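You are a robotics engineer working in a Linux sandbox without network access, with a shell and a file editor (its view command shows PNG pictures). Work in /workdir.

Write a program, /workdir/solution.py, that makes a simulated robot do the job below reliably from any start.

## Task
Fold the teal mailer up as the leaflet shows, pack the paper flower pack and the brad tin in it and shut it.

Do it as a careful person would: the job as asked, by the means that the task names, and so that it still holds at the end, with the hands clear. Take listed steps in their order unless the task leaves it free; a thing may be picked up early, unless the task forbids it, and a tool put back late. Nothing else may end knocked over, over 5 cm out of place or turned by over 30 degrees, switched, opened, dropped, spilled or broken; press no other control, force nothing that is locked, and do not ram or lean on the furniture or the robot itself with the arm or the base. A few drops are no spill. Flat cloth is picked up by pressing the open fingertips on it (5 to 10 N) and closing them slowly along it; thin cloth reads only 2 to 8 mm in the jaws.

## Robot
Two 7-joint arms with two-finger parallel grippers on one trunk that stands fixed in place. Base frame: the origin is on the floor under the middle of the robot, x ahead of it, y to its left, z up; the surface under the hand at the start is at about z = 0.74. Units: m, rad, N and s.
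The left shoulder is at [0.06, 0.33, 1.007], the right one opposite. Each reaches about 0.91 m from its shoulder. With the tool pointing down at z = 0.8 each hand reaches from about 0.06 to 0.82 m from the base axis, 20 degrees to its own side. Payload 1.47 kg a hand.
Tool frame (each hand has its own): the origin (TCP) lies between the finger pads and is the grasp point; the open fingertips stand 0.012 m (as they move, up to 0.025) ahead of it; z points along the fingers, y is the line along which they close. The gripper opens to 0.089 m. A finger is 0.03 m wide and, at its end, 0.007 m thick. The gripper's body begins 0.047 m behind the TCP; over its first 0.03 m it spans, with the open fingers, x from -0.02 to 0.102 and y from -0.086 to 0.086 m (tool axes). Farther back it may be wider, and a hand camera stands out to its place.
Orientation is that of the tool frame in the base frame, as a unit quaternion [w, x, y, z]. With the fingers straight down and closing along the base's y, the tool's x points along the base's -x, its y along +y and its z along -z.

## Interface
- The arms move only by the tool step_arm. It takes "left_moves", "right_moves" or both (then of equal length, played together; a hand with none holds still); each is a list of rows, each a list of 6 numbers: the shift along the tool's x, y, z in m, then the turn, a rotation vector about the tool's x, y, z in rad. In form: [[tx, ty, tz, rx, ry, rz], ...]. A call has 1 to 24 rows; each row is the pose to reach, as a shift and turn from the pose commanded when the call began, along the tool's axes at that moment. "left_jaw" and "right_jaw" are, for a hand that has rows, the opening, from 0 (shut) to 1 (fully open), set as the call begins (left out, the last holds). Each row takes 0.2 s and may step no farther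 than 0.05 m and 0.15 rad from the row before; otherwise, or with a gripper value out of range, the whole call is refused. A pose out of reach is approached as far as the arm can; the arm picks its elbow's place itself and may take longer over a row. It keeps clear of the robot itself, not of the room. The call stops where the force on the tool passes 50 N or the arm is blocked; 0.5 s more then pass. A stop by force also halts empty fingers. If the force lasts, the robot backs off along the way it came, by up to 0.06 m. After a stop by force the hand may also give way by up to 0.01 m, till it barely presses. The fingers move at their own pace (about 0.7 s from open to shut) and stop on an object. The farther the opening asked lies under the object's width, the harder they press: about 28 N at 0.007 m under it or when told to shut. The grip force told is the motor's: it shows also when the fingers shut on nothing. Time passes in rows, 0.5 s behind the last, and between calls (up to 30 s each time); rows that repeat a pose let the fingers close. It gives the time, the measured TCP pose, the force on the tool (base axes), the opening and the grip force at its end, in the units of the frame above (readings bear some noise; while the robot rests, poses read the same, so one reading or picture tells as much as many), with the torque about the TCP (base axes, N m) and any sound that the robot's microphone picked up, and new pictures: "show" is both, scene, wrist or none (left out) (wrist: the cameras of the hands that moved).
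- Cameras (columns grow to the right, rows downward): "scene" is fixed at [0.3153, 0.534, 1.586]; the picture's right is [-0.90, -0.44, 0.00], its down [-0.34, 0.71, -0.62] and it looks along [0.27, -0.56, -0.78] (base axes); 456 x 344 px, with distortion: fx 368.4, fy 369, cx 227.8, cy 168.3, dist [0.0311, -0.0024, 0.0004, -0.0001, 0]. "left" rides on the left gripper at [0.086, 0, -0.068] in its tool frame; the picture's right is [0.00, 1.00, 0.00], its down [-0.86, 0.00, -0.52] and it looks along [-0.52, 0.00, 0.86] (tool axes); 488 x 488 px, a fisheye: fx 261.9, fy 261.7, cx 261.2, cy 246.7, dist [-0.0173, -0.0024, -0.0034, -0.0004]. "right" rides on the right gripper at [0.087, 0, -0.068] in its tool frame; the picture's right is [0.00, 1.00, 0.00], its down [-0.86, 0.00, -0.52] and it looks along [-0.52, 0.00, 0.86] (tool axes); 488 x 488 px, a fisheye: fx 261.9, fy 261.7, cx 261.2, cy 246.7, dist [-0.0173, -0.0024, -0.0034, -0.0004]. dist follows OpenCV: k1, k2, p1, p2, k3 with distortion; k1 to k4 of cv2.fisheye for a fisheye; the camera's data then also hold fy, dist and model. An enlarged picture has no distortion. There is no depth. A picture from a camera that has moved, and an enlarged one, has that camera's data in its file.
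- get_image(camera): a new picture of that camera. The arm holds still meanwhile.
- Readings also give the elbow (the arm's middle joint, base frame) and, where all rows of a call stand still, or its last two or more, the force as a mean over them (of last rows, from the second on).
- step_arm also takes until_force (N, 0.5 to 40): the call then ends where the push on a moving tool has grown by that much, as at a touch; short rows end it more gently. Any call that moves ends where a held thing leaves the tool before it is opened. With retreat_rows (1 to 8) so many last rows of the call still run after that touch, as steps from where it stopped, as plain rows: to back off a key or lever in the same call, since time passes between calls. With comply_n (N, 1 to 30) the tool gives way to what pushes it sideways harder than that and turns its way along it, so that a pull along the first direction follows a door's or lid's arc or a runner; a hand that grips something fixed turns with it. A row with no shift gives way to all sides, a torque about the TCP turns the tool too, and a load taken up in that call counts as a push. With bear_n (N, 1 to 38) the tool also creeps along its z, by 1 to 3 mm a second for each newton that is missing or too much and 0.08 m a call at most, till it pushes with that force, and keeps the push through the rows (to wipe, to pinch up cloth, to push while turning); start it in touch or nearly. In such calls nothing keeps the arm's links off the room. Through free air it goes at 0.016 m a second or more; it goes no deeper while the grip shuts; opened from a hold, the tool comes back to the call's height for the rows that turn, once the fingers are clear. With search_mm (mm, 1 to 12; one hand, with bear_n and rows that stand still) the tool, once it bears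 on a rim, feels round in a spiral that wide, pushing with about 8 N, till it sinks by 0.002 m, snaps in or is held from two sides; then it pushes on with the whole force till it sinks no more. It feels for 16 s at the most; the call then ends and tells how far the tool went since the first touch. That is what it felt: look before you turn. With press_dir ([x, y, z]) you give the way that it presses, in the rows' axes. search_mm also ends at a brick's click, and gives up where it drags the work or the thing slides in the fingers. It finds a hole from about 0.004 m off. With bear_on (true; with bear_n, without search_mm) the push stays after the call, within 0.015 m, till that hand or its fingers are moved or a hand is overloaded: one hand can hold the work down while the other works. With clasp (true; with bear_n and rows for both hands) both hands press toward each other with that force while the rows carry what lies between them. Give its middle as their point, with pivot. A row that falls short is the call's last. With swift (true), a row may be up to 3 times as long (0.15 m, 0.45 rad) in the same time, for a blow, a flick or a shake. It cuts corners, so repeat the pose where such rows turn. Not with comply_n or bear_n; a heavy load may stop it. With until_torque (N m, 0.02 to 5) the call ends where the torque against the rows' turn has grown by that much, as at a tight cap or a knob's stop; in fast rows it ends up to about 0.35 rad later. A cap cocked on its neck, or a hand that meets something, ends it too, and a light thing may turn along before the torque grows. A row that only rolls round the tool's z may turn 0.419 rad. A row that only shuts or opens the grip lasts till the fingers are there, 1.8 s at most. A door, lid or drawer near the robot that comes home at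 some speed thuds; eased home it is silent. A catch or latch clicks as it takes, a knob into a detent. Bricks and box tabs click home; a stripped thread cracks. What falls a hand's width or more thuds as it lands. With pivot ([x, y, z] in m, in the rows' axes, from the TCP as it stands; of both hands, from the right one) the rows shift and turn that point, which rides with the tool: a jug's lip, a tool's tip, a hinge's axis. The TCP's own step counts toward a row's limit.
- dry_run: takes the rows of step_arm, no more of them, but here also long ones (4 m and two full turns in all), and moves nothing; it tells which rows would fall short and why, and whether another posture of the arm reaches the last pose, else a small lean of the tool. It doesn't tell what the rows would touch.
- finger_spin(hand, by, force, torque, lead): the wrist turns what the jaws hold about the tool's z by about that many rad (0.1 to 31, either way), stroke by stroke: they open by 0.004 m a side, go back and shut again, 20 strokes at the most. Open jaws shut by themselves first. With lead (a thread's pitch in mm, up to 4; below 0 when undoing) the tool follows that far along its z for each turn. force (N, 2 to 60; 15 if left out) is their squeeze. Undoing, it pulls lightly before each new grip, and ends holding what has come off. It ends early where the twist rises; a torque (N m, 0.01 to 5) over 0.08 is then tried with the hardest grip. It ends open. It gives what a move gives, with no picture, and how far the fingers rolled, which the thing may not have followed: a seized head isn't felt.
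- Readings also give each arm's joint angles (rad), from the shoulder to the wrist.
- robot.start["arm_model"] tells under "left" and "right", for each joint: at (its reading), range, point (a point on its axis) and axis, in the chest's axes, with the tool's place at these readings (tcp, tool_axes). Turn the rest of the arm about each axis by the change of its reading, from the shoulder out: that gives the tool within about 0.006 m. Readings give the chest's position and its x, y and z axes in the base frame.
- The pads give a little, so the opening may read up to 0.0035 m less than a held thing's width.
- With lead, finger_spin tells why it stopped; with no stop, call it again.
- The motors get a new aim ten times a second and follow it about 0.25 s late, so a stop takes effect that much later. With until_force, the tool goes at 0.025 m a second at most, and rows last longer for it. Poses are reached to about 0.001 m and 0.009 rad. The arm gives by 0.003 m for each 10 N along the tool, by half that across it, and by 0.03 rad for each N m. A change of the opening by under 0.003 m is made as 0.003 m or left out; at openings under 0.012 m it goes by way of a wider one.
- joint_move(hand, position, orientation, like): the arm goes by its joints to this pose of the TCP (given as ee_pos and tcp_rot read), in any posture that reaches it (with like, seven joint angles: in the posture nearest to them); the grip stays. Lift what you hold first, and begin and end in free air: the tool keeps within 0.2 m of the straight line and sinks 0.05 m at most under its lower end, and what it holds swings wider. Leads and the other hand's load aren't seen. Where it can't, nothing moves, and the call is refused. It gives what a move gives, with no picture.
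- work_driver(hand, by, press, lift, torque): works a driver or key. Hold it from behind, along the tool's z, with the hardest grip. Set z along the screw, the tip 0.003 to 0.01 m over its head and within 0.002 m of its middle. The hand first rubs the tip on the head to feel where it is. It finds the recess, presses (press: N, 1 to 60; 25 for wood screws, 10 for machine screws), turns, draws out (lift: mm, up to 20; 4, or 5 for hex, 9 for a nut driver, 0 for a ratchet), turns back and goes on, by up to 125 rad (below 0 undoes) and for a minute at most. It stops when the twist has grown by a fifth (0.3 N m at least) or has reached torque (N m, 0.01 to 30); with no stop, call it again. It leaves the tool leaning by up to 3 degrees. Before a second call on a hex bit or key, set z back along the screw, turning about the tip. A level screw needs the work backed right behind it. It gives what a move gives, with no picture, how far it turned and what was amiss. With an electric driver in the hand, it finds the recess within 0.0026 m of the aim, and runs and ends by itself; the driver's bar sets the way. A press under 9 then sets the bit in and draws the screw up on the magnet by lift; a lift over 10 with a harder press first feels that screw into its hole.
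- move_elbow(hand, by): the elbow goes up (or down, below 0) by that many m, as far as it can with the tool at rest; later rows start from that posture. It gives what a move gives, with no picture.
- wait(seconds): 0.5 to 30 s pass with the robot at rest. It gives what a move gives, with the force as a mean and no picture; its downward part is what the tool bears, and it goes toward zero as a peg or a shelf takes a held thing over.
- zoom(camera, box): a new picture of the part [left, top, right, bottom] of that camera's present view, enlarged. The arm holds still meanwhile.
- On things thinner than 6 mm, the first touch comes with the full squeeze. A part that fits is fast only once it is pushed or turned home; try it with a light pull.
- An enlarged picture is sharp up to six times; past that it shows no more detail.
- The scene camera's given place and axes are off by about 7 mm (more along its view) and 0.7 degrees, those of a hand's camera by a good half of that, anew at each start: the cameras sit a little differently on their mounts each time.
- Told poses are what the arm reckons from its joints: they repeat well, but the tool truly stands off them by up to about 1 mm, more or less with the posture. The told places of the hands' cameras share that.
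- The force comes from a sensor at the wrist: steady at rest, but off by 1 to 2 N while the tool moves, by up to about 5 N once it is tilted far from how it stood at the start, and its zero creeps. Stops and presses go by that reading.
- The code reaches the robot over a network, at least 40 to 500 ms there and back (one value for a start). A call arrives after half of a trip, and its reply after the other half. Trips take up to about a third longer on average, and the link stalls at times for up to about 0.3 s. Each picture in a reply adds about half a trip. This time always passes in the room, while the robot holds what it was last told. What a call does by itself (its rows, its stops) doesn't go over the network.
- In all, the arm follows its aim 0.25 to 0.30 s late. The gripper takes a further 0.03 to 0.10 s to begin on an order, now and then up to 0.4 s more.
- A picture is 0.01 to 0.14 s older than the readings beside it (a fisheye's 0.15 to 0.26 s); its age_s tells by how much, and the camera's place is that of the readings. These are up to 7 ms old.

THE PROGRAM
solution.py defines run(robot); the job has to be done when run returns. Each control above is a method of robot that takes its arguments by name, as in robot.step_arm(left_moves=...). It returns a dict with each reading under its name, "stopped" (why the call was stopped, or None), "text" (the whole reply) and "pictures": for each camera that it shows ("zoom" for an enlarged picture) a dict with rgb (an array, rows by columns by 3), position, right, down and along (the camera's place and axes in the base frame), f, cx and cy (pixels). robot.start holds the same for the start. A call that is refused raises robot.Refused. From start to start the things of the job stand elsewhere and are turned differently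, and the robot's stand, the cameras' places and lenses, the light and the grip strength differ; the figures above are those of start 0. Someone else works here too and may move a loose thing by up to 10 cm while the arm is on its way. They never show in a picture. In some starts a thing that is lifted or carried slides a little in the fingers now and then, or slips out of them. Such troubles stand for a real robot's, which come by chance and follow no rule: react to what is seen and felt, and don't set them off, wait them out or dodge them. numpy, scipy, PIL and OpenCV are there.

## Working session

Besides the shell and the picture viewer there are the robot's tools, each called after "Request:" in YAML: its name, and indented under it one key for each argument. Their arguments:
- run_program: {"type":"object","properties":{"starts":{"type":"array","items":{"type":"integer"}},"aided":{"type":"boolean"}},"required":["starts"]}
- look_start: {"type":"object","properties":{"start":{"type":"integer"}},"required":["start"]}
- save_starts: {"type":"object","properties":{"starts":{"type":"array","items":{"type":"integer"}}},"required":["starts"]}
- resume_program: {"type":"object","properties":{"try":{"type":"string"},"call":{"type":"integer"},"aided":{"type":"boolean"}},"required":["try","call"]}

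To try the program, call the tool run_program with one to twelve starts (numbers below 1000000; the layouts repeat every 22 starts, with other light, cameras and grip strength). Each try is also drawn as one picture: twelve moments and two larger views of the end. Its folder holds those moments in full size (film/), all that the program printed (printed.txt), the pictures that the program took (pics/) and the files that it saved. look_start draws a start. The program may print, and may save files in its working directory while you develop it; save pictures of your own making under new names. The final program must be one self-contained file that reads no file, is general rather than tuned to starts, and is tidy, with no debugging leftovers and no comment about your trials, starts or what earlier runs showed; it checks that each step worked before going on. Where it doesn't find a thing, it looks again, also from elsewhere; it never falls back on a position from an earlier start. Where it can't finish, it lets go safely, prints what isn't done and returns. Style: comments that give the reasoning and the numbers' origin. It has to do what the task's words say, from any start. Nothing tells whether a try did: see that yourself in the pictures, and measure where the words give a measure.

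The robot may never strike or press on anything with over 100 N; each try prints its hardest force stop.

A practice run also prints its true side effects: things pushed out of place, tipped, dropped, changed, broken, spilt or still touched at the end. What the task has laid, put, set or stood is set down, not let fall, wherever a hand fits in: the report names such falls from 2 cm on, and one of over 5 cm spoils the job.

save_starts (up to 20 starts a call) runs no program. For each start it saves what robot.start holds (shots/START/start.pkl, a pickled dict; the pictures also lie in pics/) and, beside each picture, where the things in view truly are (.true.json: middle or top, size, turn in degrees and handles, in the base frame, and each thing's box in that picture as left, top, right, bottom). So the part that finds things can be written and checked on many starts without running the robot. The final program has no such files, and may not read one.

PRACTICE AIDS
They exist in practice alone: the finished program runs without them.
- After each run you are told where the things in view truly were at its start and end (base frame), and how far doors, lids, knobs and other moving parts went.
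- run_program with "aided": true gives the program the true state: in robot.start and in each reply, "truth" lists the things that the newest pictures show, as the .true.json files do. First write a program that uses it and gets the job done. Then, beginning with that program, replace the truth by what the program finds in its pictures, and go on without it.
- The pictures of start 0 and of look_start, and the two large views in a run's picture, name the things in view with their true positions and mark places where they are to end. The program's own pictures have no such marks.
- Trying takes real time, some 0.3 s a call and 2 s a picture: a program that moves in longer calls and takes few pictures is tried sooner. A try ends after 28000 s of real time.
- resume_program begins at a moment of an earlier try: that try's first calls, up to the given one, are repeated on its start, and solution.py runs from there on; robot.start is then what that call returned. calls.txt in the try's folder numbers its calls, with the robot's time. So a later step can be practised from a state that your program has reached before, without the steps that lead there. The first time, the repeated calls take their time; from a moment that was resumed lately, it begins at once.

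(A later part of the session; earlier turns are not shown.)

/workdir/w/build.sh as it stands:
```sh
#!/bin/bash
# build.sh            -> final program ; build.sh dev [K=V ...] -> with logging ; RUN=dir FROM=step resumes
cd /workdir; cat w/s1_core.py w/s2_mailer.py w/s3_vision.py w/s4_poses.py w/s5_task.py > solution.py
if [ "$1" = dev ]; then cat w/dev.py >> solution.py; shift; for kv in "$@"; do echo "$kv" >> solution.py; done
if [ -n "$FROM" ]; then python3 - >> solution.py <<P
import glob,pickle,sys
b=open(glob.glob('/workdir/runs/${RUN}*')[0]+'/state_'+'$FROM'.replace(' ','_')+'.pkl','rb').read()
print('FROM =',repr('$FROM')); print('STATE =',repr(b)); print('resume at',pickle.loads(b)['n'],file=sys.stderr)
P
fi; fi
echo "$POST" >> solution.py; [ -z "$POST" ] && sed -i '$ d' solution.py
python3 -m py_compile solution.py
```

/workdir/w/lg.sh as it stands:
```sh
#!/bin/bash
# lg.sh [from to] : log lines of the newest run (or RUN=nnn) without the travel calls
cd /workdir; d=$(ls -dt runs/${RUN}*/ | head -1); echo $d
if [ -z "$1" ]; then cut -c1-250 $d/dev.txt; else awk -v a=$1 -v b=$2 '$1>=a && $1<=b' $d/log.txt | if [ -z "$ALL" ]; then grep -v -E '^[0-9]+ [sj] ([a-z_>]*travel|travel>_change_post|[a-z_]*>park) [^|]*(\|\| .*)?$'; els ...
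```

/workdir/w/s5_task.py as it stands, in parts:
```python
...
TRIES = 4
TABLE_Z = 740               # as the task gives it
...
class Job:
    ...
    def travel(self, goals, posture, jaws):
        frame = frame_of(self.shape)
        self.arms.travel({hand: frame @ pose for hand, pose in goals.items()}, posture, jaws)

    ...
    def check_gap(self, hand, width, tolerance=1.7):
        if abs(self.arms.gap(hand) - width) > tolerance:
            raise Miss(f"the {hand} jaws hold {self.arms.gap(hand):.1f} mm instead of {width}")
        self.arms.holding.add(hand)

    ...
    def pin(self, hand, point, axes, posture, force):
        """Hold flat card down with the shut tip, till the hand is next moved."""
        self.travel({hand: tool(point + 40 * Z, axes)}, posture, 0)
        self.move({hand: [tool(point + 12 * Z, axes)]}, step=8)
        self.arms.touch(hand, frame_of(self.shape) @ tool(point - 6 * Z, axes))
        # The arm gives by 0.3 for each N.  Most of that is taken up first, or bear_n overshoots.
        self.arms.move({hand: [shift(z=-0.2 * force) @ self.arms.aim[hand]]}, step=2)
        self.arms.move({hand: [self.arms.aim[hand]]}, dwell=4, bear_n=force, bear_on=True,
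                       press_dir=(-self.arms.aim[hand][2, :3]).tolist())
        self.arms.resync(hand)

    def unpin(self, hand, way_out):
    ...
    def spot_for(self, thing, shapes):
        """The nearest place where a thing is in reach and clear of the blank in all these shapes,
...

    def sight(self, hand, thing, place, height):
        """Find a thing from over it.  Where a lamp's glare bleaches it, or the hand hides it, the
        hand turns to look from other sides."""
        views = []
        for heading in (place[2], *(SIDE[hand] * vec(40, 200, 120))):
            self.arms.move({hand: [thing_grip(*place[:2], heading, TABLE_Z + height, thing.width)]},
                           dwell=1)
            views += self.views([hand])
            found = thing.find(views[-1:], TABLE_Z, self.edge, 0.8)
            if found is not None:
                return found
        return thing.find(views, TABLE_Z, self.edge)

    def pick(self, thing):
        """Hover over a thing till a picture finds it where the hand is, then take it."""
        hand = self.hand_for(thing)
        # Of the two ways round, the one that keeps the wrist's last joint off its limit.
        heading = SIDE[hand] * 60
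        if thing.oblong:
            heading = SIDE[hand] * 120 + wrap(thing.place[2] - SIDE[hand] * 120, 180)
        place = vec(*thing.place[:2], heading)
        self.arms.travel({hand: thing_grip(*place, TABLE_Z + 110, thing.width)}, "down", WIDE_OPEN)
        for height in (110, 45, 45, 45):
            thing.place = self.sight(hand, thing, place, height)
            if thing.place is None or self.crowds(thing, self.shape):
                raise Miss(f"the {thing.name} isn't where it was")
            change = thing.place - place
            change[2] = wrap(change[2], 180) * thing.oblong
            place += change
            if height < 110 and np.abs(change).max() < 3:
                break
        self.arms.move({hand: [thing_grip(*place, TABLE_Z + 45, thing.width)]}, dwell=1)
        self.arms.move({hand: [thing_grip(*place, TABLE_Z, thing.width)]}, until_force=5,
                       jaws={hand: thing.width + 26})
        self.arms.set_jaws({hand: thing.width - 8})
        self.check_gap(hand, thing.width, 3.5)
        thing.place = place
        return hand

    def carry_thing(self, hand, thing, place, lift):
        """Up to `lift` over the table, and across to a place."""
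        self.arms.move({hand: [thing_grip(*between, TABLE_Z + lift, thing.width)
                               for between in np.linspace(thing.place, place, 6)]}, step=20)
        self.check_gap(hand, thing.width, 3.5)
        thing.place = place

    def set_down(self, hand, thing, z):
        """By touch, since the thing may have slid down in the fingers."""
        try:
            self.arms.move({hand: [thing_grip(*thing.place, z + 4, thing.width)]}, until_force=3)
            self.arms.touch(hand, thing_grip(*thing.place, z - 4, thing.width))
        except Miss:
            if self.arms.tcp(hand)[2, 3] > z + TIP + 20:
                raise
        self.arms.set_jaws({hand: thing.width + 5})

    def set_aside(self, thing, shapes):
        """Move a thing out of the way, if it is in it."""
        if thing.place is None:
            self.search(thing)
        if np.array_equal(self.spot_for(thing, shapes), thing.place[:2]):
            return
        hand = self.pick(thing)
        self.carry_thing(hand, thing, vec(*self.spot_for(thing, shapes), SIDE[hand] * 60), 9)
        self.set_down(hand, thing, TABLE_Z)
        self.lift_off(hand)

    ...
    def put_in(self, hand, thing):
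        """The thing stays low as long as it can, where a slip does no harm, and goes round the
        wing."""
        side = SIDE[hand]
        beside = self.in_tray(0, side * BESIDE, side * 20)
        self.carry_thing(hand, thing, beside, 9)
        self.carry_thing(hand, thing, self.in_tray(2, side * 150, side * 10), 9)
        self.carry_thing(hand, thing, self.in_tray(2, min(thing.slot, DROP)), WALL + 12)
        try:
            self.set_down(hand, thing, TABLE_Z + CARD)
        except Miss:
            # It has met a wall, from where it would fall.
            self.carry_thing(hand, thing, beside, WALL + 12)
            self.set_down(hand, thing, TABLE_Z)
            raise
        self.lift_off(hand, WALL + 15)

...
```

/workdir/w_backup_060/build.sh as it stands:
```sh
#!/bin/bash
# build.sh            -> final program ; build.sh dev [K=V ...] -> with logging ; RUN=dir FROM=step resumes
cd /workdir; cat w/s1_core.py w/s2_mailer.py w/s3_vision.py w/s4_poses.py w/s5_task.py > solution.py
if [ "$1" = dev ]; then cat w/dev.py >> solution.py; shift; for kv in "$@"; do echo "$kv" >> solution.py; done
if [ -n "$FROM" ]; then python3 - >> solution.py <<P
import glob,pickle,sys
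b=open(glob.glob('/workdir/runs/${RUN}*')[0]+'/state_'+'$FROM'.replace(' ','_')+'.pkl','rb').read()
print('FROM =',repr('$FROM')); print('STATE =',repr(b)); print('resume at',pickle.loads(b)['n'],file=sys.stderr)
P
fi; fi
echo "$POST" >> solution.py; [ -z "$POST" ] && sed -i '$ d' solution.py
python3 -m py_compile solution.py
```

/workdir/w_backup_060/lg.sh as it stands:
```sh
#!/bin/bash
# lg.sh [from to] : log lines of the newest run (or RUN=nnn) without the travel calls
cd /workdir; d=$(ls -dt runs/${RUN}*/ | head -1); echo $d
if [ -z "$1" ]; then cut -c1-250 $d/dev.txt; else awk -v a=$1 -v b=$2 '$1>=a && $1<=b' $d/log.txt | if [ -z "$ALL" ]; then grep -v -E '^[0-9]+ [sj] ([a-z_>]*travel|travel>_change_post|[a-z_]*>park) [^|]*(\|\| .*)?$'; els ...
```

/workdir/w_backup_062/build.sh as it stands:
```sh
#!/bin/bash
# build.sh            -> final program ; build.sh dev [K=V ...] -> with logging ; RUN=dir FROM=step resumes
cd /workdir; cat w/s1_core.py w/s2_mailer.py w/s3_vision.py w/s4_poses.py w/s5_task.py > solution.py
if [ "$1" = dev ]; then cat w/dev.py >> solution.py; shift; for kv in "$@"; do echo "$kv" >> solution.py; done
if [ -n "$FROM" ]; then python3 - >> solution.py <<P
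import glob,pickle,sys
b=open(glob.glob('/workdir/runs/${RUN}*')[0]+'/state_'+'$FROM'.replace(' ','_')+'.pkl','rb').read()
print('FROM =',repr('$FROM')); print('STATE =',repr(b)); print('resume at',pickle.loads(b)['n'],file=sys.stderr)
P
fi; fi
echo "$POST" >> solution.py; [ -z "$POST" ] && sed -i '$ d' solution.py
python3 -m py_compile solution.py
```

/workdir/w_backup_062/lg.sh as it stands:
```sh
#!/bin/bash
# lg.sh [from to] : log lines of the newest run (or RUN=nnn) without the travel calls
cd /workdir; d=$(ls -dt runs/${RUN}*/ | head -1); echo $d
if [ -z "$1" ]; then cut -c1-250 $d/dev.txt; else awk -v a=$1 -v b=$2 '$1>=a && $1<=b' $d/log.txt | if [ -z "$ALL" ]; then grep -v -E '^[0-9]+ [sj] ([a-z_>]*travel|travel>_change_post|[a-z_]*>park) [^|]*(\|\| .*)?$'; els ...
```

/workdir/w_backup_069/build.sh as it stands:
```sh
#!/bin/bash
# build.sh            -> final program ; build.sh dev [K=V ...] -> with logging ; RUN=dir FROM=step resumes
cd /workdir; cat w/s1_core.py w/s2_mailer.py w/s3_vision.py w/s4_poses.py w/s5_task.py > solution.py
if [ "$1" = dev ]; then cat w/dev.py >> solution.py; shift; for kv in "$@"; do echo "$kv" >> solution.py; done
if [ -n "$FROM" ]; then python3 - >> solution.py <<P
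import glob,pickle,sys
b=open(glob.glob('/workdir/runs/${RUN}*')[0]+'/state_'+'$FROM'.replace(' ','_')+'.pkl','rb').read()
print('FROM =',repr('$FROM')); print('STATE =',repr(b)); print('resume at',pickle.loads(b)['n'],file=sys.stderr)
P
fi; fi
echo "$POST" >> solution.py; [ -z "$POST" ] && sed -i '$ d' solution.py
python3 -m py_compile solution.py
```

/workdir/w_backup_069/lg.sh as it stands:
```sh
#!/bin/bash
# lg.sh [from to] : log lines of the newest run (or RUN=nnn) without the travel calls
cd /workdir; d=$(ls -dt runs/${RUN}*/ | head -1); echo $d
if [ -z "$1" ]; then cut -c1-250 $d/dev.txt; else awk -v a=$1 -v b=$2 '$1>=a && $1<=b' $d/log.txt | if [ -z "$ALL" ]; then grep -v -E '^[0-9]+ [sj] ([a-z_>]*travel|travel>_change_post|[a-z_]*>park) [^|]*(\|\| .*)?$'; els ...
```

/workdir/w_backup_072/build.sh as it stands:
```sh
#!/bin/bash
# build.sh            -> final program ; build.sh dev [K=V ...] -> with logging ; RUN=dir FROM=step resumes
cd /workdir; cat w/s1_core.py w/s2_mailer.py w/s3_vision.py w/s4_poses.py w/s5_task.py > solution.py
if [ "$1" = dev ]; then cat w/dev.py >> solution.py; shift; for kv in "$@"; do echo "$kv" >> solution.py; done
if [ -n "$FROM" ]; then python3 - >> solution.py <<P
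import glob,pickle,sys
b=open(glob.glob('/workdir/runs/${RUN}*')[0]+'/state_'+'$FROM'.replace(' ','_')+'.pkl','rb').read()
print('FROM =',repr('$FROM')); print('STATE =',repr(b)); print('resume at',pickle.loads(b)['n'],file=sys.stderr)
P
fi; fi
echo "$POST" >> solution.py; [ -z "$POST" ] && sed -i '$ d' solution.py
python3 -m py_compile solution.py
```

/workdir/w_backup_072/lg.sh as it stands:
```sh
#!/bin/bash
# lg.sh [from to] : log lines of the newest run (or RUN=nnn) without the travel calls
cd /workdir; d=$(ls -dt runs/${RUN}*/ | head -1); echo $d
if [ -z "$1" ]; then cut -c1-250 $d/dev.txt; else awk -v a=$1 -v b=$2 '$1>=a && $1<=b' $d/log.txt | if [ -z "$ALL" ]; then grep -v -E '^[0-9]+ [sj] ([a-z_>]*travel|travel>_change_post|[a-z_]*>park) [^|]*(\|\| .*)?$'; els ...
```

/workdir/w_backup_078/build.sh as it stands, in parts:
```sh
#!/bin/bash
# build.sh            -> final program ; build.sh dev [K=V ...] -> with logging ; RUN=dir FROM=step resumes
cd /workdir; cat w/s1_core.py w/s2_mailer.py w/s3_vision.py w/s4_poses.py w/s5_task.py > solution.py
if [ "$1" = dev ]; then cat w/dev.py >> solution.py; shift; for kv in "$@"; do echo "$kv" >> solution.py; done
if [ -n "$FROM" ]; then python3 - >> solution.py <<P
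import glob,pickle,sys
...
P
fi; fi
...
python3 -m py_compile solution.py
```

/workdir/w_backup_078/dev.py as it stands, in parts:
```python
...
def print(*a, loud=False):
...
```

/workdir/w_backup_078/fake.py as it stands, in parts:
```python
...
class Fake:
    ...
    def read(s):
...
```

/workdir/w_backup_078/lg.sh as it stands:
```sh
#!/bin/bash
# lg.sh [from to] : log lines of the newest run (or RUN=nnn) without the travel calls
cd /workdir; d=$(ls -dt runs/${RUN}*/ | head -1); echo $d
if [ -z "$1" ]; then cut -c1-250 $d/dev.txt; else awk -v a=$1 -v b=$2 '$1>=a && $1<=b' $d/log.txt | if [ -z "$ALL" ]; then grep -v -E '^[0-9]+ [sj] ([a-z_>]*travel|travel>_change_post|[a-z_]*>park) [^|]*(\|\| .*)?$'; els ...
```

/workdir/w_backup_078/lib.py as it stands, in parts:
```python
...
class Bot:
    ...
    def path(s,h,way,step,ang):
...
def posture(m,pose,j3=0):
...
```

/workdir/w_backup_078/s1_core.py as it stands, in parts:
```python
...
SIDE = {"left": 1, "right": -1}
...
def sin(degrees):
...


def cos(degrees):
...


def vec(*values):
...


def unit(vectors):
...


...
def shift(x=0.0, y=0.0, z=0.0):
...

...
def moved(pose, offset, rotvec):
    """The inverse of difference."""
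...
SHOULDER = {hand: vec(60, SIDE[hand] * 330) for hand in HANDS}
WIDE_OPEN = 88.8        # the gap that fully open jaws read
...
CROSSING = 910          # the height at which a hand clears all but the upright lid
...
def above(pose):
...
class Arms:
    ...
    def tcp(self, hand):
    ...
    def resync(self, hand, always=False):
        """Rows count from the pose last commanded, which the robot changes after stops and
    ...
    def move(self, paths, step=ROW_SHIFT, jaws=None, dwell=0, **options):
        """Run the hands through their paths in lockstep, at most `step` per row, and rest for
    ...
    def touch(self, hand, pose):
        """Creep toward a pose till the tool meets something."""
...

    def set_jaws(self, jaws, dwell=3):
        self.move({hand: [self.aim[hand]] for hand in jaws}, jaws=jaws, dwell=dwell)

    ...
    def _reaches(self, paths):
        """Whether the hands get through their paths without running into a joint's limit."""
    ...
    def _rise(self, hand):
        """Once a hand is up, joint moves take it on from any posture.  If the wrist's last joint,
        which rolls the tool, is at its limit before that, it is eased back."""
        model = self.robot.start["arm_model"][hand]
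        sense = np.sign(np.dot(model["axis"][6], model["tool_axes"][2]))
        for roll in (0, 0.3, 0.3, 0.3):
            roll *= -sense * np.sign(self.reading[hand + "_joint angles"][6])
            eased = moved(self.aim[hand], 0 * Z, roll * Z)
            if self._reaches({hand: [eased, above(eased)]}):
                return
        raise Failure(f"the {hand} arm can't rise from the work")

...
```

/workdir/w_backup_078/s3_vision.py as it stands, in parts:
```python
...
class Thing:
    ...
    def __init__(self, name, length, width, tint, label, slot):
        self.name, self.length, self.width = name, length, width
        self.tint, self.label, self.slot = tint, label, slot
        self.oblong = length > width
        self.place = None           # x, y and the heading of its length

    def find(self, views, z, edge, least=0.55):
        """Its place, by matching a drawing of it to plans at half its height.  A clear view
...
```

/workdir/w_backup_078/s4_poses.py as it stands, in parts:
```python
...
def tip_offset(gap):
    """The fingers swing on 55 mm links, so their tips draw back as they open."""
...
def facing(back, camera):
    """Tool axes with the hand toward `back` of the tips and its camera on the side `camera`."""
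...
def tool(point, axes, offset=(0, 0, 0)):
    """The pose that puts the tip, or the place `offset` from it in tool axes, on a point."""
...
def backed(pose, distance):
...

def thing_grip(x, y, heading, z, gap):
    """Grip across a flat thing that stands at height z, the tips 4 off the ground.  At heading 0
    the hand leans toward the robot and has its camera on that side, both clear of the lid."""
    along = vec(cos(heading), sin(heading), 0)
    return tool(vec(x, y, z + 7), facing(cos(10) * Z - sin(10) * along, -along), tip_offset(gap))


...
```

```bash
cd /workdir && cp -r w w_backup_088 2>/dev/null; for d in $(ls -d runs/07[3-8]_* runs/08[1-6]_* | head -14); do [ -f $d/log.txt ] && { echo $d; grep -E '^[0-9]+ s (raise_front_|raise_back_w)>pin' $d/log.txt | cut -c1-130 | awk 'NR>1' ; }; done | head -70; cat runs/087_start4007/printed.txt
```

```text
runs/073_start1111
119 s raise_front_>pin R[16.9 -43.8 3.1] F[-0.2 -0.9 2.8] g0.0 e1.9 | stopped in row 3 (right hand): the force on the tool passed 
135 s raise_front_>pin R[14.5 -44.7 15.1] F[0.1 0.1 0.5] g0.0 e0.6 || M(404,-2,-1,t0)
137 s raise_front_>pin R[15.8 -44.3 2.] F[-7. -4.4 22.] g0.0 e1.3 || M(405,-2,-1,t0)
182 s raise_back_w>pin R[247.8 -34.8 14.4] F[0. -0.1 0.2] g0.0 e0.5 || M(451,1,0,t0) FW=90
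184 s raise_back_w>pin R[249.3 -34.2 5.6] F[-5. -1.8 11.5] g0.0 e1.5 || M(452,1,1,t0) FW=89
runs/073_start2001
90 s raise_front_>pin R[15.7 -44.1 2.2] F[-6.5 -5.1 21.7] g0.0 e1.2 || M(401,1,-2,t0)
135 s raise_back_w>pin R[247.8 -34.8 15.3] F[0.3 -0.2 -0.1] g0.0 e0.5 || M(451,1,0,t0) FW=90
137 s raise_back_w>pin R[248.9 -34.6 5.6] F[-5.3 -2.9 12.1] g0.0 e1.1 || M(451,1,0,t0) FW=89
runs/073_start2002
90 s raise_front_>pin R[16. -44.3 1.9] F[-6.9 -4.3 21.9] g0.0 e1.8 || M(454,1,-1,t0)
135 s raise_back_w>pin R[248. -35.3 14.2] F[0.3 0. -0.2] g0.0 e0.6 || M(451,1,0,t0) FW=90
137 s raise_back_w>pin R[249.1 -34.5 5.4] F[-5.6 -2.2 12.6] g0.0 e1.5 || M(452,1,0,t0) FW=89
runs/073_start2003
71 s raise_front_>pin R[16.5 -44.3 2.] F[-7.6 -3.7 22.9] g0.0 e1.9 || M(505,0,2,t0)
116 s raise_back_w>pin R[247.9 -35.2 14.5] F[-0.5 0.8 0.1] g0.0 e0.3 || M(450,0,0,t1) FW=91
118 s raise_back_w>pin R[249. -34.4 5.4] F[-5.2 -1.4 11.9] g0.0 e1.5 || M(451,0,0,t1) FW=90
runs/073_start2004
101 s raise_front_>pin R[16. -44.8 2.4] F[-7.7 -5.4 22.4] g0.0 e1.4 || M(455,1,-2,t0)
146 s raise_back_w>pin R[247.8 -35.5 14.5] F[-0.4 -0.8 0.9] g0.0 e0.6 || M(450,1,0,t0) FW=90
148 s raise_back_w>pin R[249.6 -35. 5.9] F[-5.1 -3.6 12.4] g0.0 e1.0 || M(450,1,0,t0) FW=89
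runs/073_start202
75 s raise_front_>pin R[16.8 -44.2 2.1] F[-7.3 -4.3 22.4] g0.0 e2.2 || M(505,0,-2,t0)
120 s raise_back_w>pin R[247.8 -35.2 15.2] F[-0.4 -0.1 0.9] g0.0 e0.5 || M(451,1,0,t2) FW=91
122 s raise_back_w>pin R[249.3 -35.1 5.7] F[-5.6 -2.3 12.8] g0.0 e1.0 || M(451,1,0,t1) FW=90
runs/073_start303
121 s raise_front_>pin R[16.5 -44. 2.4] F[-6.3 -4.7 21.5] g0.0 e1.8 || M(454,1,-1,t0)
166 s raise_back_w>pin R[248.2 -35.2 15.] F[0.5 0.5 0.4] g0.0 e0.3 || M(450,1,0,t0) FW=90
168 s raise_back_w>pin R[249.5 -33.8 6.] F[-5.6 -2.3 13.1] g0.0 e1.2 || M(450,1,0,t0) FW=90
runs/073_start707
101 s raise_front_>pin R[17.3 -43.5 2.3] F[-7.1 -4.4 21.9] g0.0 e2.9 || M(507,2,-2,t0)
146 s raise_back_w>pin L[-53.2 65.6 36.8] F[-1.1 -1.6 4.5] g3.2 e0.8 R[247.4 -35.4 14.3] F[0.3 -0.5 -0.5] g0.0 e0.8 || M(450,1,0,t
148 s raise_back_w>pin R[249.2 -34.5 5.5] F[-5. -2.4 11.9] g0.0 e1.0 || M(450,1,0,t0) FW=90
runs/076_start2005
101 s raise_front_>pin R[15.3 -45. 2.9] F[-3.5 -1.9 8.] g0.0 e3.3 || M(506,0,-2,t0)
102 s raise_front_>pin R[16.8 -44.2 2.5] F[-8. -4.6 23.] g0.0 e3.3 || M(507,0,-2,t0)
147 s raise_back_w>pin L[-53.4 65.2 36.5] F[0.1 0.7 5.9] g3.2 e0.2 R[247.8 -35.1 14.] F[-0.3 -0.6 0.3] g0.0 e0.9 || M(451,1,0,t1) 
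149 s raise_back_w>pin R[248.1 -35.2 6.4] F[-1.8 -1.1 3.1] g0.0 e2.2 || M(451,1,0,t0) FW=90
150 s raise_back_w>pin R[249.1 -34.7 6.] F[-5.8 -2.5 11.6] g0.0 e2.1 || M(451,1,0,t0) FW=90
runs/076_start2006
75 s raise_front_>pin R[15.3 -45.1 2.7] F[-2.7 -1.5 7.2] g0.0 e3.8 || M(505,0,-2,t0)
76 s raise_front_>pin R[17.1 -44.1 2.3] F[-7.3 -4.2 22.8] g0.0 e4.0 || M(506,1,-2,t0)
121 s raise_back_w>pin R[248.3 -34.4 14.6] F[-0.1 0. -0.2] g0.0 e0.7 || M(451,1,0,t0) FW=90
123 s raise_back_w>pin R[248.3 -34.5 5.9] F[-1. -0.2 2.7] g0.0 e2.2 || M(451,1,0,t0) FW=90
124 s raise_back_w>pin R[249. -34.3 5.4] F[-5.7 -1.5 13.] g0.0 e1.8 || M(451,1,0,t0) FW=90
runs/076_start2007
89 s raise_front_>pin R[14.8 -45.1 2.6] F[-2.8 -2. 9.2] g0.0 e3.5 || M(404,0,1,t0)
90 s raise_front_>pin R[15.3 -44.8 2.2] F[-7.4 -5.1 22.5] g0.0 e3.1 || M(404,1,2,t0)
135 s raise_back_w>pin L[-53.4 64.8 36.9] F[-0.5 -1.7 5.1] g3.1 e0.6 R[247.7 -35.1 14.8] F[0.2 -0.1 0.4] g0.0 e0.2 || M(450,0,0,t0
137 s raise_back_w>pin R[248.7 -34.8 5.8] F[1.2 0.6 3.1] g0.0 e2.3 || M(450,0,0,t0) FW=90
138 s raise_back_w>pin R[248.6 -34.9 5.4] F[-4.8 -2. 12.7] g0.0 e1.9 || M(450,0,0,t0) FW=90
runs/076_start707
71 s raise_front_>pin R[15.8 -44.4 2.6] F[-2.2 -1.6 6.7] g0.0 e3.8 || M(506,1,-2,t0)
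72 s raise_front_>pin R[16.8 -43.7 2.1] F[-7.1 -5.4 22.] g0.0 e3.7 || M(507,1,-2,t0)
117 s raise_back_w>pin L[-53.4 65.3 37.2] F[-1.6 -1.3 4.4] g2.7 e0.9 R[247.7 -34.9 14.7] F[0.2 -0.2 -0.4] g0.0 e0.3 || M(450,0,0,t
119 s raise_back_w>pin R[247.9 -35. 6.] F[-1.3 -0.6 2.4] g0.0 e2.2 || M(450,0,0,t0) FW=90
120 s raise_back_w>pin R[249.4 -34.1 5.6] F[-5.4 -2.4 12.3] g0.0 e2.5 || M(450,0,0,t0) FW=90
front wall up: stopped in row 5 (right hand): the force on the tool passed its limit at 50 N (the readings are from after the stop); the commanded pose is now the measured one
```

```bash
cd /workdir && d=$(ls -d runs/076_* | head -1); n=$(grep -E '^[0-9]+ s raise_front_>pin' $d/log.txt | head -1 | cut -d' ' -f1); awk -v a=$n '$1>=a && $1<=a+32' $d/log.txt | cut -c1-170; ls -d runs/07* runs/08* | awk -F'[/_]' '{print $2}' | uniq -c | tr '\n' ' '
```

```text
99 s raise_front_>pin R[15. -45. 15.1] F[-0.5 -0.4 -0.2] g0.0 e0.3 || M(506,0,-2,t0)
100 s pin>touch R[15.2 -44.9 4.] F[-0.5 -0.5 1.1] g0.0 e7.2 | stopped in row 8 (right hand): the force on the tool changed by as much as was asked; the commanded pose now
101 s raise_front_>pin R[15.3 -45. 2.9] F[-3.5 -1.9 8.] g0.0 e3.3 || M(506,0,-2,t0)
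102 s raise_front_>pin R[16.8 -44.2 2.5] F[-8. -4.6 23.] g0.0 e3.3 || M(507,0,-2,t0)
103 s travel>park L[-82.6 255.8 278.1] F[0.1 0.4 2.5] g88.8 e0.5 R[17. -44.1 2.6] F[-7.4 -3.9 21.4] g0.0 e0.2 || M(507,0,-2,t0)
104 j _cp_logged>_change_post L[-142.3 294.2 210.8] F[0.5 0.1 1.] g88.8 e1.1 q[0.01, -0.35, -0.28, 2.41, 0.43, 1.36, -1.85] R[17.1 -44. 2.6] F[-6.7 -3.8 20.7] g0.0 e0.4 q
105 j _cp_logged>_change_post L[-142.2 349.4 195.1] F[0.3 0.4 0.4] g88.8 e0.2 q[0.22, -0.56, -0.35, 2.55, -0.06, 1.13, -1.46] R[17.2 -44. 2.6] F[-6.8 -4.1 21.] g0.0 e0.5 
106 j _cp_logged>_change_post L[-96.9 353.8 223.] F[-0.6 0.9 0.6] g88.8 e0.7 q[0.45, -0.77, -0.42, 2.69, -0.56, 0.88, -1.06] R[17.2 -43.9 2.6] F[-6.2 -3.8 20.2] g0.0 e0.5
107 j _cp_logged>_change_post L[-65.7 278.8 274.] F[-1. 1.3 1.4] g88.8 e0.9 q[0.66, -0.98, -0.48, 2.83, -1.04, 0.65, -0.66] R[17.3 -43.9 2.6] F[-6.5 -3.7 20.8] g0.0 e0.6 
108 s raise_front_>travel L[-102.3 54.8 59.9] F[-0.6 1.1 1.8] g50.0 e0.9 R[17.5 -43.8 2.6] F[-6.3 -3.5 20.9] g0.0 e0.8 || M(508,1,-2,t0)
109 s raise_front_ L[-77.4 54.9 -9.4] F[-0.6 1.3 1.5] g50.0 e0.7 R[17.7 -43.8 2.6] F[-6.4 -3.5 22.] g0.0 e1.0 || M(508,1,-2,t0)
110 s raise_front_ L[-63.1 56. 40.] F[-4.7 2.8 -0.3] g50.8 e3.4 R[19.4 -43. 2.6] F[-3. -1.8 20.3] g0.0 e2.7 || M(510,1,-3,t0) FW=37
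111 s raise_front_ L[-66.8 55.3 37.] F[-2. 2.9 -0.9] g36.0 e0.9 R[20.1 -42.6 2.7] F[-2.6 -1.9 21.5] g0.0 e3.5 || M(512,2,-3,t0) FW=39
112 s raise_front_ L[-71.9 54.7 33.2] F[-1.5 2.1 -1.1] g22.4 e0.3 R[20.1 -42.6 2.7] F[-2.5 -1.8 21.3] g0.0 e3.5 || M(512,2,-3,t0) FW=39
113 s raise_front_ L[-76.7 55. 28.3] F[-3.2 2. 0.4] g9.6 e1.0 R[20.1 -42.6 2.7] F[-2.3 -1.9 21.3] g0.0 e3.5 || M(512,2,-3,t0) FW=39
114 s raise_front_ L[-76.5 54.9 28.3] F[1. 2.9 4.4] g3.6 e2.3 R[20.1 -42.6 2.7] F[-2.2 -2.1 21.4] g0.0 e3.5 || M(512,2,-3,t0) FW=41
115 s raise_front_ L[-49.5 53.4 42.5] F[2.2 0.5 7.2] g4.0 e7.2 R[20.1 -42.5 2.7] F[-2.2 -1.8 21.3] g0.0 e3.5 || M(511,2,-3,t0) FW=86
116 s raise_front_>set_jaws L[-50. 53.2 42.] F[-2.4 0.2 0.6] g13.2 e6.6 R[20.1 -42.5 2.7] F[-2.4 -1.7 21.2] g0.0 e3.5 || M(511,2,-3,t0) FW=81
117 s raise_front_>set_jaws L[-48.5 53. 42.4] F[1.7 -1.8 0.1] g3.2 e7.6 R[20.1 -42.5 2.7] F[-2.2 -1.8 21.3] g0.0 e3.5 || M(511,2,-3,t0) FW=87
118 s unpin>lift_off R[14.9 -45.2 20.4] F[-0.4 -0.4 -0.3] g0.0 e14.2 || M(511,2,-3,t0) FW=87
119 s raise_front_>unpin R[15.1 -200.2 120.8] F[-0.6 -0.7 -0.5] g0.0 e0.8 || M(511,2,-3,t0) FW=88
120 s raise_front_ L[-52.1 54.4 42.3] F[-2.4 2.3 11.8] g3.2 e6.1 || M(506,4,-2,t0) FW=91
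121 s release_fron>carry L[-52.4 54.6 38.1] F[0.7 0.8 3.8] g3.2 e2.0 || M(451,5,0,t7) FW=96
122 s raise_front_>release_fron L[-65.5 54.5 35.1] F[0.2 1. 3.] g2.8 e1.0 || M(452,5,0,t7) FW=76 BW=-1
123 s unpinch>set_jaws L[-65.4 54.3 34.1] F[-0.1 0.7 0.9] g24.0 e0.7 || M(452,5,0,t0) FW=61
124 s release_fron>unpinch L[-89.4 54.8 99.5] F[-0.1 0.8 0.5] g24.0 e0.6 || M(452,5,0,t0) FW=61
125 s travel>park L[-11.2 280.5 266.7] F[-0.1 0.8 0.7] g24.0 e0.6 R[-18.8 -273.3 267.] F[-0.5 -0.7 -0.3] g0.0 e1.7 || M(452,5,0,t0) FW=61
126 j _cp_logged>_change_post L[-44.8 294.1 230.2] F[0. 0.4 0.6] g24.0 e0.6 q[0.24, -0.5, -0.22, 2.44, 0.08, 1.13, -1.52] || M(452,5,0,t0) FW=61
127 j _cp_logged>_change_post L[-53.8 273.2 231.5] F[0.2 0.4 1.4] g24.0 e0.4 q[-0.0, -0.35, -0.18, 2.36, 0.46, 1.34, -1.84] || M(452,5,0,t0) FW=61
128 j _cp_logged>_change_post L[-19.8 258.3 274.] F[0. 0.5 2.5] g24.0 e0.3 q[-0.24, -0.19, -0.14, 2.27, 0.85, 1.54, -2.18] || M(452,5,0,t0) FW=61
129 j _cp_logged>_change_post R[-32.4 -262.4 254.3] F[-0.8 -1. -0.3] g0.0 e0.1 q[-0.1, -0.28, -0.09, 2.26, 0.55, 1.41, -1.12] || M(452,5,0,t0) FW=61
130 j _cp_logged>_change_post R[-19.7 -258.6 273.8] F[-0.9 -1.5 -0.2] g0.0 e0.5 q[-0.22, -0.19, -0.16, 2.27, 0.84, 1.54, -2.17] || M(452,5,0,t0) FW=61
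131 s views_from>travel L[60.3 199.9 189.6] F[-0.2 0.5 3.] g88.8 e0.5 R[59.6 -199.7 189.6] F[-1. -1.8 -0.3] g88.8 e0.7 || M(452,5,0,t0)
      1 070       1 071       1 072       8 073       1 074       1 075       4 076       1 077      10 078      12 079      10 080       1 081       1 082       1 083       1 084       6 085       1 086      11 087      11 088 
```

```bash
cd /workdir && python3 - <<'P'
import re
def sub(path, old, new):
    s = open(path).read()
    assert s.count(old) == 1, (path, s.count(old), old)
    open(path, 'w').write(s.replace(old, new))

sub('w/s4_poses.py', '''def thing_grip(x, y, heading, z, gap):
    """Grip across a flat thing that stands at height z, the tips 4 off the ground.  At heading 0
    the hand leans toward the robot and has its camera on that side, both clear of the lid."""
    along = vec(cos(heading), sin(heading), 0)
    return tool(vec(x, y, z + 7), facing(cos(10) * Z - sin(10) * along, -along), tip_offset(gap))
''', '''def thing_grip(x, y, heading, z, gap, lean=10):
    """Grip across a flat thing that stands at height z, the tips 4 off the ground.  At heading 0
    the hand leans toward the robot and has its camera on that side, both clear of the lid."""
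    along = vec(cos(heading), sin(heading), 0)
    return tool(vec(x, y, z + 7), facing(cos(lean) * Z - sin(lean) * along, -along),
                tip_offset(gap))


def lean_for(hand, place):
    """The usual lean for a thing at this place or, if that would stretch the arm, the opposite.
    The wrist, 247 behind the TCP, gets 710 from the shoulder; 30 of that are kept in hand."""
    def stretch(lean):
        wrist = backed(thing_grip(*place, 0, 0, lean), 247)[:2, 3]
        return max(680, np.linalg.norm(wrist - SHOULDER[hand]))

    return min((10, -10), key=stretch)
''')

sub('w/s3_vision.py', '''        self.place = None           # x, y and the heading of its length
''', '''        self.place = None           # x, y and the heading of its length
        self.lean = None            # of the hand that has taken it
''')

sub('w/s1_core.py', '''    def set_jaws(self, jaws, dwell=3):
''', '''    def bear_down(self, hand, force):
        """Press on what the tool touches, till the hand is next moved.  bear_n overshoots if much
        of the force is missing, so the arm's give, 0.3 for each N, is taken up first."""
        for _ in range(3):
            missing = force - self.reading[hand + "_wrist_force"][2]
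            self.move({hand: [shift(z=-0.3 * missing) @ self.aim[hand]]}, step=2, dwell=1)
        self.move({hand: [self.aim[hand]]}, dwell=4, bear_n=force, bear_on=True,
                  press_dir=(-self.aim[hand][2, :3]).tolist())
        self.resync(hand)

    def set_jaws(self, jaws, dwell=3):
''')

sub('w/s1_core.py', '''        """Once a hand is up, joint moves take it on from any posture.  If the wrist's last joint,
        which rolls the tool, is at its limit before that, it is eased back."""
        model = self.robot.start["arm_model"][hand]
        sense = np.sign(np.dot(model["axis"][6], model["tool_axes"][2]))
        for roll in (0, 0.3, 0.3, 0.3):
            roll *= -sense * np.sign(self.reading[hand + "_joint angles"][6])
            eased = moved(self.aim[hand], 0 * Z, roll * Z)
            if self._reaches({hand: [eased, above(eased)]}):
                return
''', '''        """Once a hand is up, joint moves take it on from any posture.  If the arm is stretched
        before that, it is drawn in; if the wrist's last joint, which rolls the tool, is at its
        limit, it is eased back."""
        model = self.robot.start["arm_model"][hand]
        sense = np.sign(np.dot(model["axis"][6], model["tool_axes"][2]))
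        for _ in range(TRIES):
            eased = self.aim[hand]
            if "stretched" in self.reading["text"]:
                eased = shift(*(40 * unit(SHOULDER[hand] - eased[:2, 3])), 40) @ eased
            elif self.tcp(hand)[2, 3] < CROSSING - 5:
                roll = -0.3 * sense * np.sign(self.reading[hand + "_joint angles"][6])
                eased = moved(eased, 0 * Z, roll * Z)
            if self._reaches({hand: [eased, above(eased)]}):
                return
''')
P
grep -n "_rise\|def park" -n w/s1_core.py; grep -h -o "out of reach[^|]*" runs/0[5-8]*/log.txt runs/0[5-8]*/printed.txt 2>/dev/null | sed -E 's/[0-9.]+/N/g' | sort | uniq -c | sort -rn | head
```

```text
230:    def park(self, hands):
238:                self._rise(hand)
250:    def _rise(self, hand):
      6 out of reach, approached as far as the arm can: row N (row N: joint N at its end (N is at the shoulder); short by N m and N rad) 
      3 out of reach, approached as far as the arm can: row N (row N: the arm is stretched; short by N m and N rad)
      3 out of reach, approached as far as the arm can: row N (row N: joint N at its end (N is at the shoulder); short by N m and N rad)
      2 out of reach, approached as far as the arm can: row N (row N: the arm would meet the robot's body; short by N m and N rad) 
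      1 out of reach, approached as far as the arm can: row N (row N: the arm would meet the robot's body; short by N m and N rad)
      1 out of reach, approached as far as the arm can: row N (row N: the arm would meet the other arm; short by N m and N rad) 
      1 out of reach, approached as far as the arm can: row N (row N: the arm would meet the other arm; short by N m and N rad)
```

```bash
cd /workdir && python3 - <<'P'
def sub(path, old, new):
    s = open(path).read()
    assert s.count(old) == 1, (path, s.count(old), old)
    open(path, 'w').write(s.replace(old, new))

sub('w/s1_core.py', '''        for _ in range(TRIES):
            eased = self.aim[hand]
            if "stretched" in self.reading["text"]:
                eased = shift(*(40 * unit(SHOULDER[hand] - eased[:2, 3])), 40) @ eased
            elif self.tcp(hand)[2, 3] < CROSSING - 5:
                roll = -0.3 * sense * np.sign(self.reading[hand + "_joint angles"][6])
                eased = moved(eased, 0 * Z, roll * Z)
            if self._reaches({hand: [eased, above(eased)]}):
                return
''', '''        eased = self.aim[hand]
        for _ in range(4):
            if self._reaches({hand: [eased, above(eased)]}):
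                return
            if "stretched" in self.reading["text"]:
                inward = unit(SHOULDER[hand] - self.aim[hand][:2, 3])
                eased = shift(*(40 * inward)) @ self.aim[hand]
            else:
                roll = -0.3 * sense * np.sign(self.reading[hand + "_joint angles"][6])
                eased = moved(self.aim[hand], 0 * Z, roll * Z)
''')

p = 'w/s5_task.py'
sub(p, '''        # The arm gives by 0.3 for each N.  Most of that is taken up first, or bear_n overshoots.
        self.arms.move({hand: [shift(z=-0.2 * force) @ self.arms.aim[hand]]}, step=2)
        self.arms.move({hand: [self.arms.aim[hand]]}, dwell=4, bear_n=force, bear_on=True,
                       press_dir=(-self.arms.aim[hand][2, :3]).tolist())
        self.arms.resync(hand)
''', '''        self.arms.bear_down(hand, force)
''')

sub(p, '''    def sight(self, hand, thing, place, height):
''', '''    def over(self, hand, thing, place, height):
        return thing_grip(*place, TABLE_Z + height, thing.width, lean_for(hand, place))

    def holding(self, thing, place, z):
        return thing_grip(*place, z, thing.width, thing.lean)

    def sight(self, hand, thing, place, height):
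''')
sub(p, '''            self.arms.move({hand: [thing_grip(*place[:2], heading, TABLE_Z + height, thing.width)]},
                           dwell=1)
''', '''            self.arms.move({hand: [self.over(hand, thing, (*place[:2], heading), height)]}, dwell=1)
''')
sub(p, '''        self.arms.travel({hand: thing_grip(*place, TABLE_Z + 110, thing.width)}, "down", WIDE_OPEN)
''', '''        self.arms.travel({hand: self.over(hand, thing, place, 110)}, "down", WIDE_OPEN)
''')
sub(p, '''        self.arms.move({hand: [thing_grip(*place, TABLE_Z + 45, thing.width)]}, dwell=1)
        self.arms.move({hand: [thing_grip(*place, TABLE_Z, thing.width)]}, until_force=5,
''', '''        self.arms.move({hand: [self.over(hand, thing, place, 45)]}, dwell=1)
        self.arms.move({hand: [self.over(hand, thing, place, 0)]}, until_force=5,
''')
sub(p, '''        self.check_gap(hand, thing.width, 3.5)
        thing.place = place
        return hand
''', '''        self.check_gap(hand, thing.width, 3.5)
        thing.place, thing.lean = place, lean_for(hand, place)
        return hand
''')
sub(p, '''        self.arms.move({hand: [thing_grip(*between, TABLE_Z + lift, thing.width)
''', '''        self.arms.move({hand: [self.holding(thing, between, TABLE_Z + lift)
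''')
sub(p, '''            self.arms.move({hand: [thing_grip(*thing.place, z + 4, thing.width)]}, until_force=3)
            self.arms.touch(hand, thing_grip(*thing.place, z - 4, thing.width))
''', '''            self.arms.move({hand: [self.holding(thing, thing.place, z + 4)]}, until_force=3)
            self.arms.touch(hand, self.holding(thing, thing.place, z - 4))
''')
sub(p, '''        if np.array_equal(self.spot_for(thing, shapes), thing.place[:2]):
            return
        hand = self.pick(thing)
        self.carry_thing(hand, thing, vec(*self.spot_for(thing, shapes), SIDE[hand] * 60), 9)
''', '''        if not np.array_equal(self.spot_for(thing, shapes), thing.place[:2]):
            self.put_aside(self.pick(thing), thing, shapes)

    def put_aside(self, hand, thing, shapes):
        self.carry_thing(hand, thing, vec(*self.spot_for(thing, shapes), SIDE[hand] * 60), 9)
''')
sub(p, '''        wing."""
        side = SIDE[hand]
''', '''        wing.  If it was taken from afar, the hand would lean into the lid, and takes it anew."""
        while thing.lean < 0:
            self.put_aside(hand, thing, ())
            hand = self.pick(thing)
        side = SIDE[hand]
''')
P
sed -i 's/self\.holding(thing/self.grip(thing/; s/def holding(self, thing/def grip(self, thing/' w/s5_task.py && grep -n "self.grip(\|def grip(\|def over\|\.over(" w/s5_task.py && w/build.sh && awk 'length>100{print FILENAME": "FNR}' solution.py; python3 - <<'P'
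import sys; sys.path.insert(0,'/workdir')
import solution as S, numpy as np
for place in [(746,173,144),(746,173,60),(658,215,144),(700,200,200),(760,330,90),(760,330,105),(651,362,169)]:
    l=S.lean_for('left',place); w=S.backed(S.thing_grip(*place,0,0,l),247)[:2,3]
    print(place,l,np.linalg.norm(w-S.SHOULDER['left']).round(),np.linalg.norm(np.array(place[:2])-S.SHOULDER['left']).round())
P
```

```text
261:    def over(self, hand, thing, place, height):
264:    def grip(self, thing, place, z):
272:            self.arms.move({hand: [self.over(hand, thing, (*place[:2], heading), height)]}, dwell=1)
287:        self.arms.travel({hand: self.over(hand, thing, place, 110)}, "down", WIDE_OPEN)
297:        self.arms.move({hand: [self.over(hand, thing, place, 45)]}, dwell=1)
298:        self.arms.move({hand: [self.over(hand, thing, place, 0)]}, until_force=5,
307:        self.arms.move({hand: [self.grip(thing, between, TABLE_Z + lift)
315:            self.arms.move({hand: [self.grip(thing, thing.place, z + 4)]}, until_force=3)
316:            self.arms.touch(hand, self.grip(thing, thing.place, z - 4))
(746, 173, 144) -10 661.0 704.0
(746, 173, 60) 10 691.0 704.0
(658, 215, 144) 10 652.0 609.0
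(700, 200, 200) -10 613.0 653.0
(760, 330, 90) 10 702.0 700.0
(760, 330, 105) -10 689.0 700.0
(651, 362, 169) 10 638.0 592.0
```

```bash
cd /workdir && w/build.sh dev && tail -3 solution.py
```

```text
    SPY = Spy(robot); job = SPY.job = DevJob(SPY); job.survey()
    try: probe(job)
    except (Failure, Miss) as trouble: print(f"Not done: {trouble}")
```

Request:
run_program:
  starts: [4019]
  aided: false

```text
start 4019: the program ran to its end; ended at 953 s after 510 calls; force stops 0; side effects: none; picture: runs/089_start4019/film.png
truly, at the start (base frame, m): teal mailer middle [0.581, -0.195, 0.741], turned -89.0 degrees; paper flower pack middle [0.658, 0.215, 0.749], turned -37.0 degrees; teal mailer inside top [0.585, -0.195, 0.743], turned -89.0 degrees; brad tin middle [0.657, -0.462, 0.749], turned 10.0 degrees; teal mailer left inner wall middle [0.577, -0.009, 0.741], turned to 0.0 degrees (shut 90.0, open 0.0); teal mailer left front ear middle [0.496, -0.089, 0.741], turned to -0.0 degrees (shut 90.0, open 0.0); teal mailer left wall top middle [0.578, -0.042, 0.741], turned to 0.0 degrees (shut 90.0, open 0.0); teal mailer left outer wall middle [0.578, -0.076, 0.741], turned to -0.0 degrees (shut 90.0, open 0.0); teal mailer right front ear middle [0.501, -0.305, 0.741], turned to -0.0 degrees (shut 90.0, open 0.0); teal mailer right inner wall middle [0.585, -0.381, 0.741], turned to 0.0 degrees (shut 90.0, open 0.0); teal mailer right wall top middle [0.584, -0.348, 0.741], turned to 0.0 degrees (shut 90.0, open 0.0); teal mailer left back ear middle [0.661, -0.085, 0.741], turned to 0.0 degrees (shut 90.0, open 0.0); teal mailer front wall middle [0.497, -0.197, 0.741], turned to 0.0 degrees (shut 90.0, open 0.0); teal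 mailer right outer wall middle [0.584, -0.314, 0.741], turned to -0.0 degrees (shut 90.0, open 0.0); teal mailer right back ear middle [0.666, -0.302, 0.741], turned to 0.0 degrees (shut 90.0, open 0.0); teal mailer back wall middle [0.665, -0.193, 0.741], turned to -0.0 degrees (shut 90.0, open 0.0)
truly, at the end (base frame, m): teal mailer left wall top middle [0.508, 0.087, 0.802], turned to 90.7 degrees (shut 90.0, open 0.0); teal mailer right wall top middle [0.512, -0.084, 0.803], turned to 90.0 degrees (shut 90.0, open 0.0); teal mailer left outer wall middle [0.507, 0.09, 0.772], turned to 89.5 degrees (shut 90.0, open 0.0); teal mailer left lid wing middle [0.508, 0.079, 0.78], turned to 88.9 degrees (shut 90.0, open 0.0); teal mailer right outer wall middle [0.512, -0.087, 0.772], turned to 89.5 degrees (shut 90.0, open 0.0); teal mailer right lid wing middle [0.512, -0.076, 0.78], turned to 88.9 degrees (shut 90.0, open 0.0); teal mailer left inner wall middle [0.508, 0.083, 0.772], turned to 88.7 degrees (shut 90.0, open 0.0); teal mailer right inner wall middle [0.512, -0.08, 0.773], turned to 89.3 degrees (shut 90.0, open 0.0); teal mailer lid middle [0.51, 0.001, 0.802], turned to 89.3 degrees (shut 90.0, open 0.0); teal mailer back wall middle [0.562, 0.003, 0.772], turned to 91.3 degrees (shut 90.0, open 0.0); teal mailer front wall middle [0.456, 0.0, 0.772], turned to 89.1 degrees (shut 90.0, open 0.0)
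truly, parts that move: teal mailer left inner wall turns from 90 (shut) to 0 (open) degrees: 0 at the start, 0 to 109.1 on the way, 88.7 at the end; teal mailer left front ear turns from 90 (shut) to 0 (open) degrees: -0 at the start, -0 to 172 on the way, 89.5 at the end; teal mailer left wall top turns from 90 (shut) to 0 (open) degrees: 0 at the start, 0 to 99.3 on the way, 90.7 at the end; teal mailer left outer wall turns from 90 (shut) to 0 (open) degrees: -0 at the start, -1 to 90.4 on the way, 89.5 at the end; teal mailer right front ear turns from 90 (shut) to 0 (open) degrees: -0 at the start, -0 to 172 on the way, 89.5 at the end; teal mailer right inner wall turns from 90 (shut) to 0 (open) degrees: 0 at the start, 0 to 101.1 on the way, 89.3 at the end; teal mailer right wall top turns from 90 (shut) to 0 (open) degrees: 0 at the start, 0 to 99.1 on the way, 90 at the end; teal mailer left back ear turns from 90 (shut) to 0 (open) degrees: 0 at the start, -0.3 to 172 on the way, 89.5 at the end
[510] ALL DONE 510
```

```bash
cd /workdir && head -16 runs/089_start4019/dev.txt | cut -c1-160; W=150 w/lg.sh 20 42; grep bear_down runs/089_start4019/log.txt | cut -c1-150
```

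```text
[16]   paper flower pack [658.8 217.8 -36. ] 
[16]   brad tin [ 659.3 -464.9    0. ] 
[16] survey x=581.9 y=-195.9 yaw=1.4
  edge 434.0 {'left': array([ 3.4,  0.2, -3.4,  0.2,  0.2, -0.6]), 'right': array([ 4.8, -1.3, -3.3,  0. , -0.1, -0.1])} [(array([658.8, 217.8, -36. ]), False, 
[16] == front wall up
[22]   paper flower pack [658.4 211.5 -36. ] 
[24]   paper flower pack [658.4 212.7 -38. ] 
[39] look x=582.0 y=-196.0 yaw=1.5
[70] look x=502.2 y=1.5 yaw=-0.9
[111] look x=452.0 y=4.3 yaw=0.2 FW=59.3
[111] == back wall up
[149] look x=509.9 y=0.5 yaw=0.6 pitch=-0.1 FW=59.6 BW=58.4
[149] == left ears in
[190] look x=508.4 y=1.2 yaw=0.3 pitch=-0.1 FW=59.7 BW=57.3 LFE=89.0 LBE=90.9
[190] == right ears in
[231] look x=509.4 y=1.3 yaw=0.4 pitch=0.1 FW=60.1 BW=57.7 RFE=88.9 RBE=89.1
runs/089_start4019/
21 s pick>sight L[86.6 411.6 115.9] F[0.4 -0.1 0.2] g88.7 e0.5
23 s pick>sight L[86.3 406. 50.5] F[0.2 0. 0.] g88.7 e0.6
25 s set_aside>pick L[85.9 407.2 50.9] F[0.2 -0.1 0.1] g88.7 e0.8
26 s set_aside>pick L[86.4 406.5 6.1] F[0.2 -0.3 0.] g71.9 e0.5
27 s pick>set_jaws L[86.4 406.6 6.5] F[0.2 -0.4 0.1] g45.3 e0.8
28 s put_aside>carry_thing L[90.4 503.4 15.5] F[0.1 -0.2 -0.1] g45.3 e1.2
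29 s put_aside>set_down L[90.9 503.9 9.6] F[0.4 0.2 -0.1] g45.3 e0.2
30 s set_down>touch L[91. 503.7 6.2] F[0.3 0.3 -0.2] g45.3 e4.5 | stopped in row 4 (left hand): the force on the tool changed by as much as was asked;
31 s set_down>set_jaws L[91. 503.7 6.3] F[0.3 0.4 -0.1] g51.2 e0.1
32 s put_aside>lift_off L[90.4 503.8 46.] F[0.3 0.1 -0.1] g51.2 e0.6
33 s park>_reaches L[-137.1 485. 265.6] F[0. -0.1 -0.1] g51.2 e1.8 R[-153.6 -57.9 277.7] F[-0.9 -1.2 1.] g88.7 e0.6
34 j _cp_logged>_change_post L[-171.3 469.5 232.9] F[0.4 -0.2 0.3] g51.2 e0.5 q[-0.1, -0.3, 0.01, 2.28, 0.37, 1.38, -2.02]
35 j _cp_logged>_change_post L[-141.1 458.1 274.4] F[0. 0. 0.1] g51.2 e0.5 q[-0.24, -0.19, -0.14, 2.27, 0.84, 1.55, -2.18]
36 j _cp_logged>_change_post R[-154. -58.2 274.1] F[-0.6 -1.4 0.8] g88.7 e0.6 q[-0.24, -0.19, -0.14, 2.27, 0.85, 1.55, -2.18]
40 s park>_reaches L[-140.9 457.4 278.8] F[-0.1 -0.5 0.] g88.7 e0.9 R[-154. -58.4 277.6] F[-1.2 -1.4 1.1] g88.7 e0.9
41 j _cp_logged>_change_post L[-172.6 462. 238.9] F[0.2 -0.4 0.1] g88.7 e0.4 q[-0.04, -0.25, -0.1, 2.24, 0.46, 1.45, -1.02]
42 j _cp_logged>_change_post L[-140.2 479.1 264.2] F[0. -0.3 -0.6] g88.7 e0.6 q[0.16, -0.36, -0.02, 2.22, -0.01, 1.28, 0.2]
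77 s pin>bear_down R[16. -44.3 2.6] F[-2.8 -1.7 10.4] g0.0 e5.5
78 s pin>bear_down R[16.1 -44.3 2.3] F[-6.3 -3.9 16.9] g0.0 e8.7
79 s pin>bear_down R[16.3 -44.2 2.3] F[-7.2 -4.4 18.9] g0.0 e10.3
80 s pin>bear_down R[16.7 -43.9 2.2] F[-7.1 -4.4 21.6] g0.0 e10.2
127 s pin>bear_down R[248.5 -35. 5.7] F[-2.3 -1.2 4.7] g0.0 e3.1
128 s pin>bear_down R[248.8 -34.8 5.6] F[-3.9 -1.7 7.4] g0.0 e5.2
129 s pin>bear_down R[248.9 -34.7 5.5] F[-4.2 -1.9 9.8] g0.0 e6.5
130 s pin>bear_down R[248.9 -34.6 5.4] F[-5.9 -2.6 12.5] g0.0 e6.4
```

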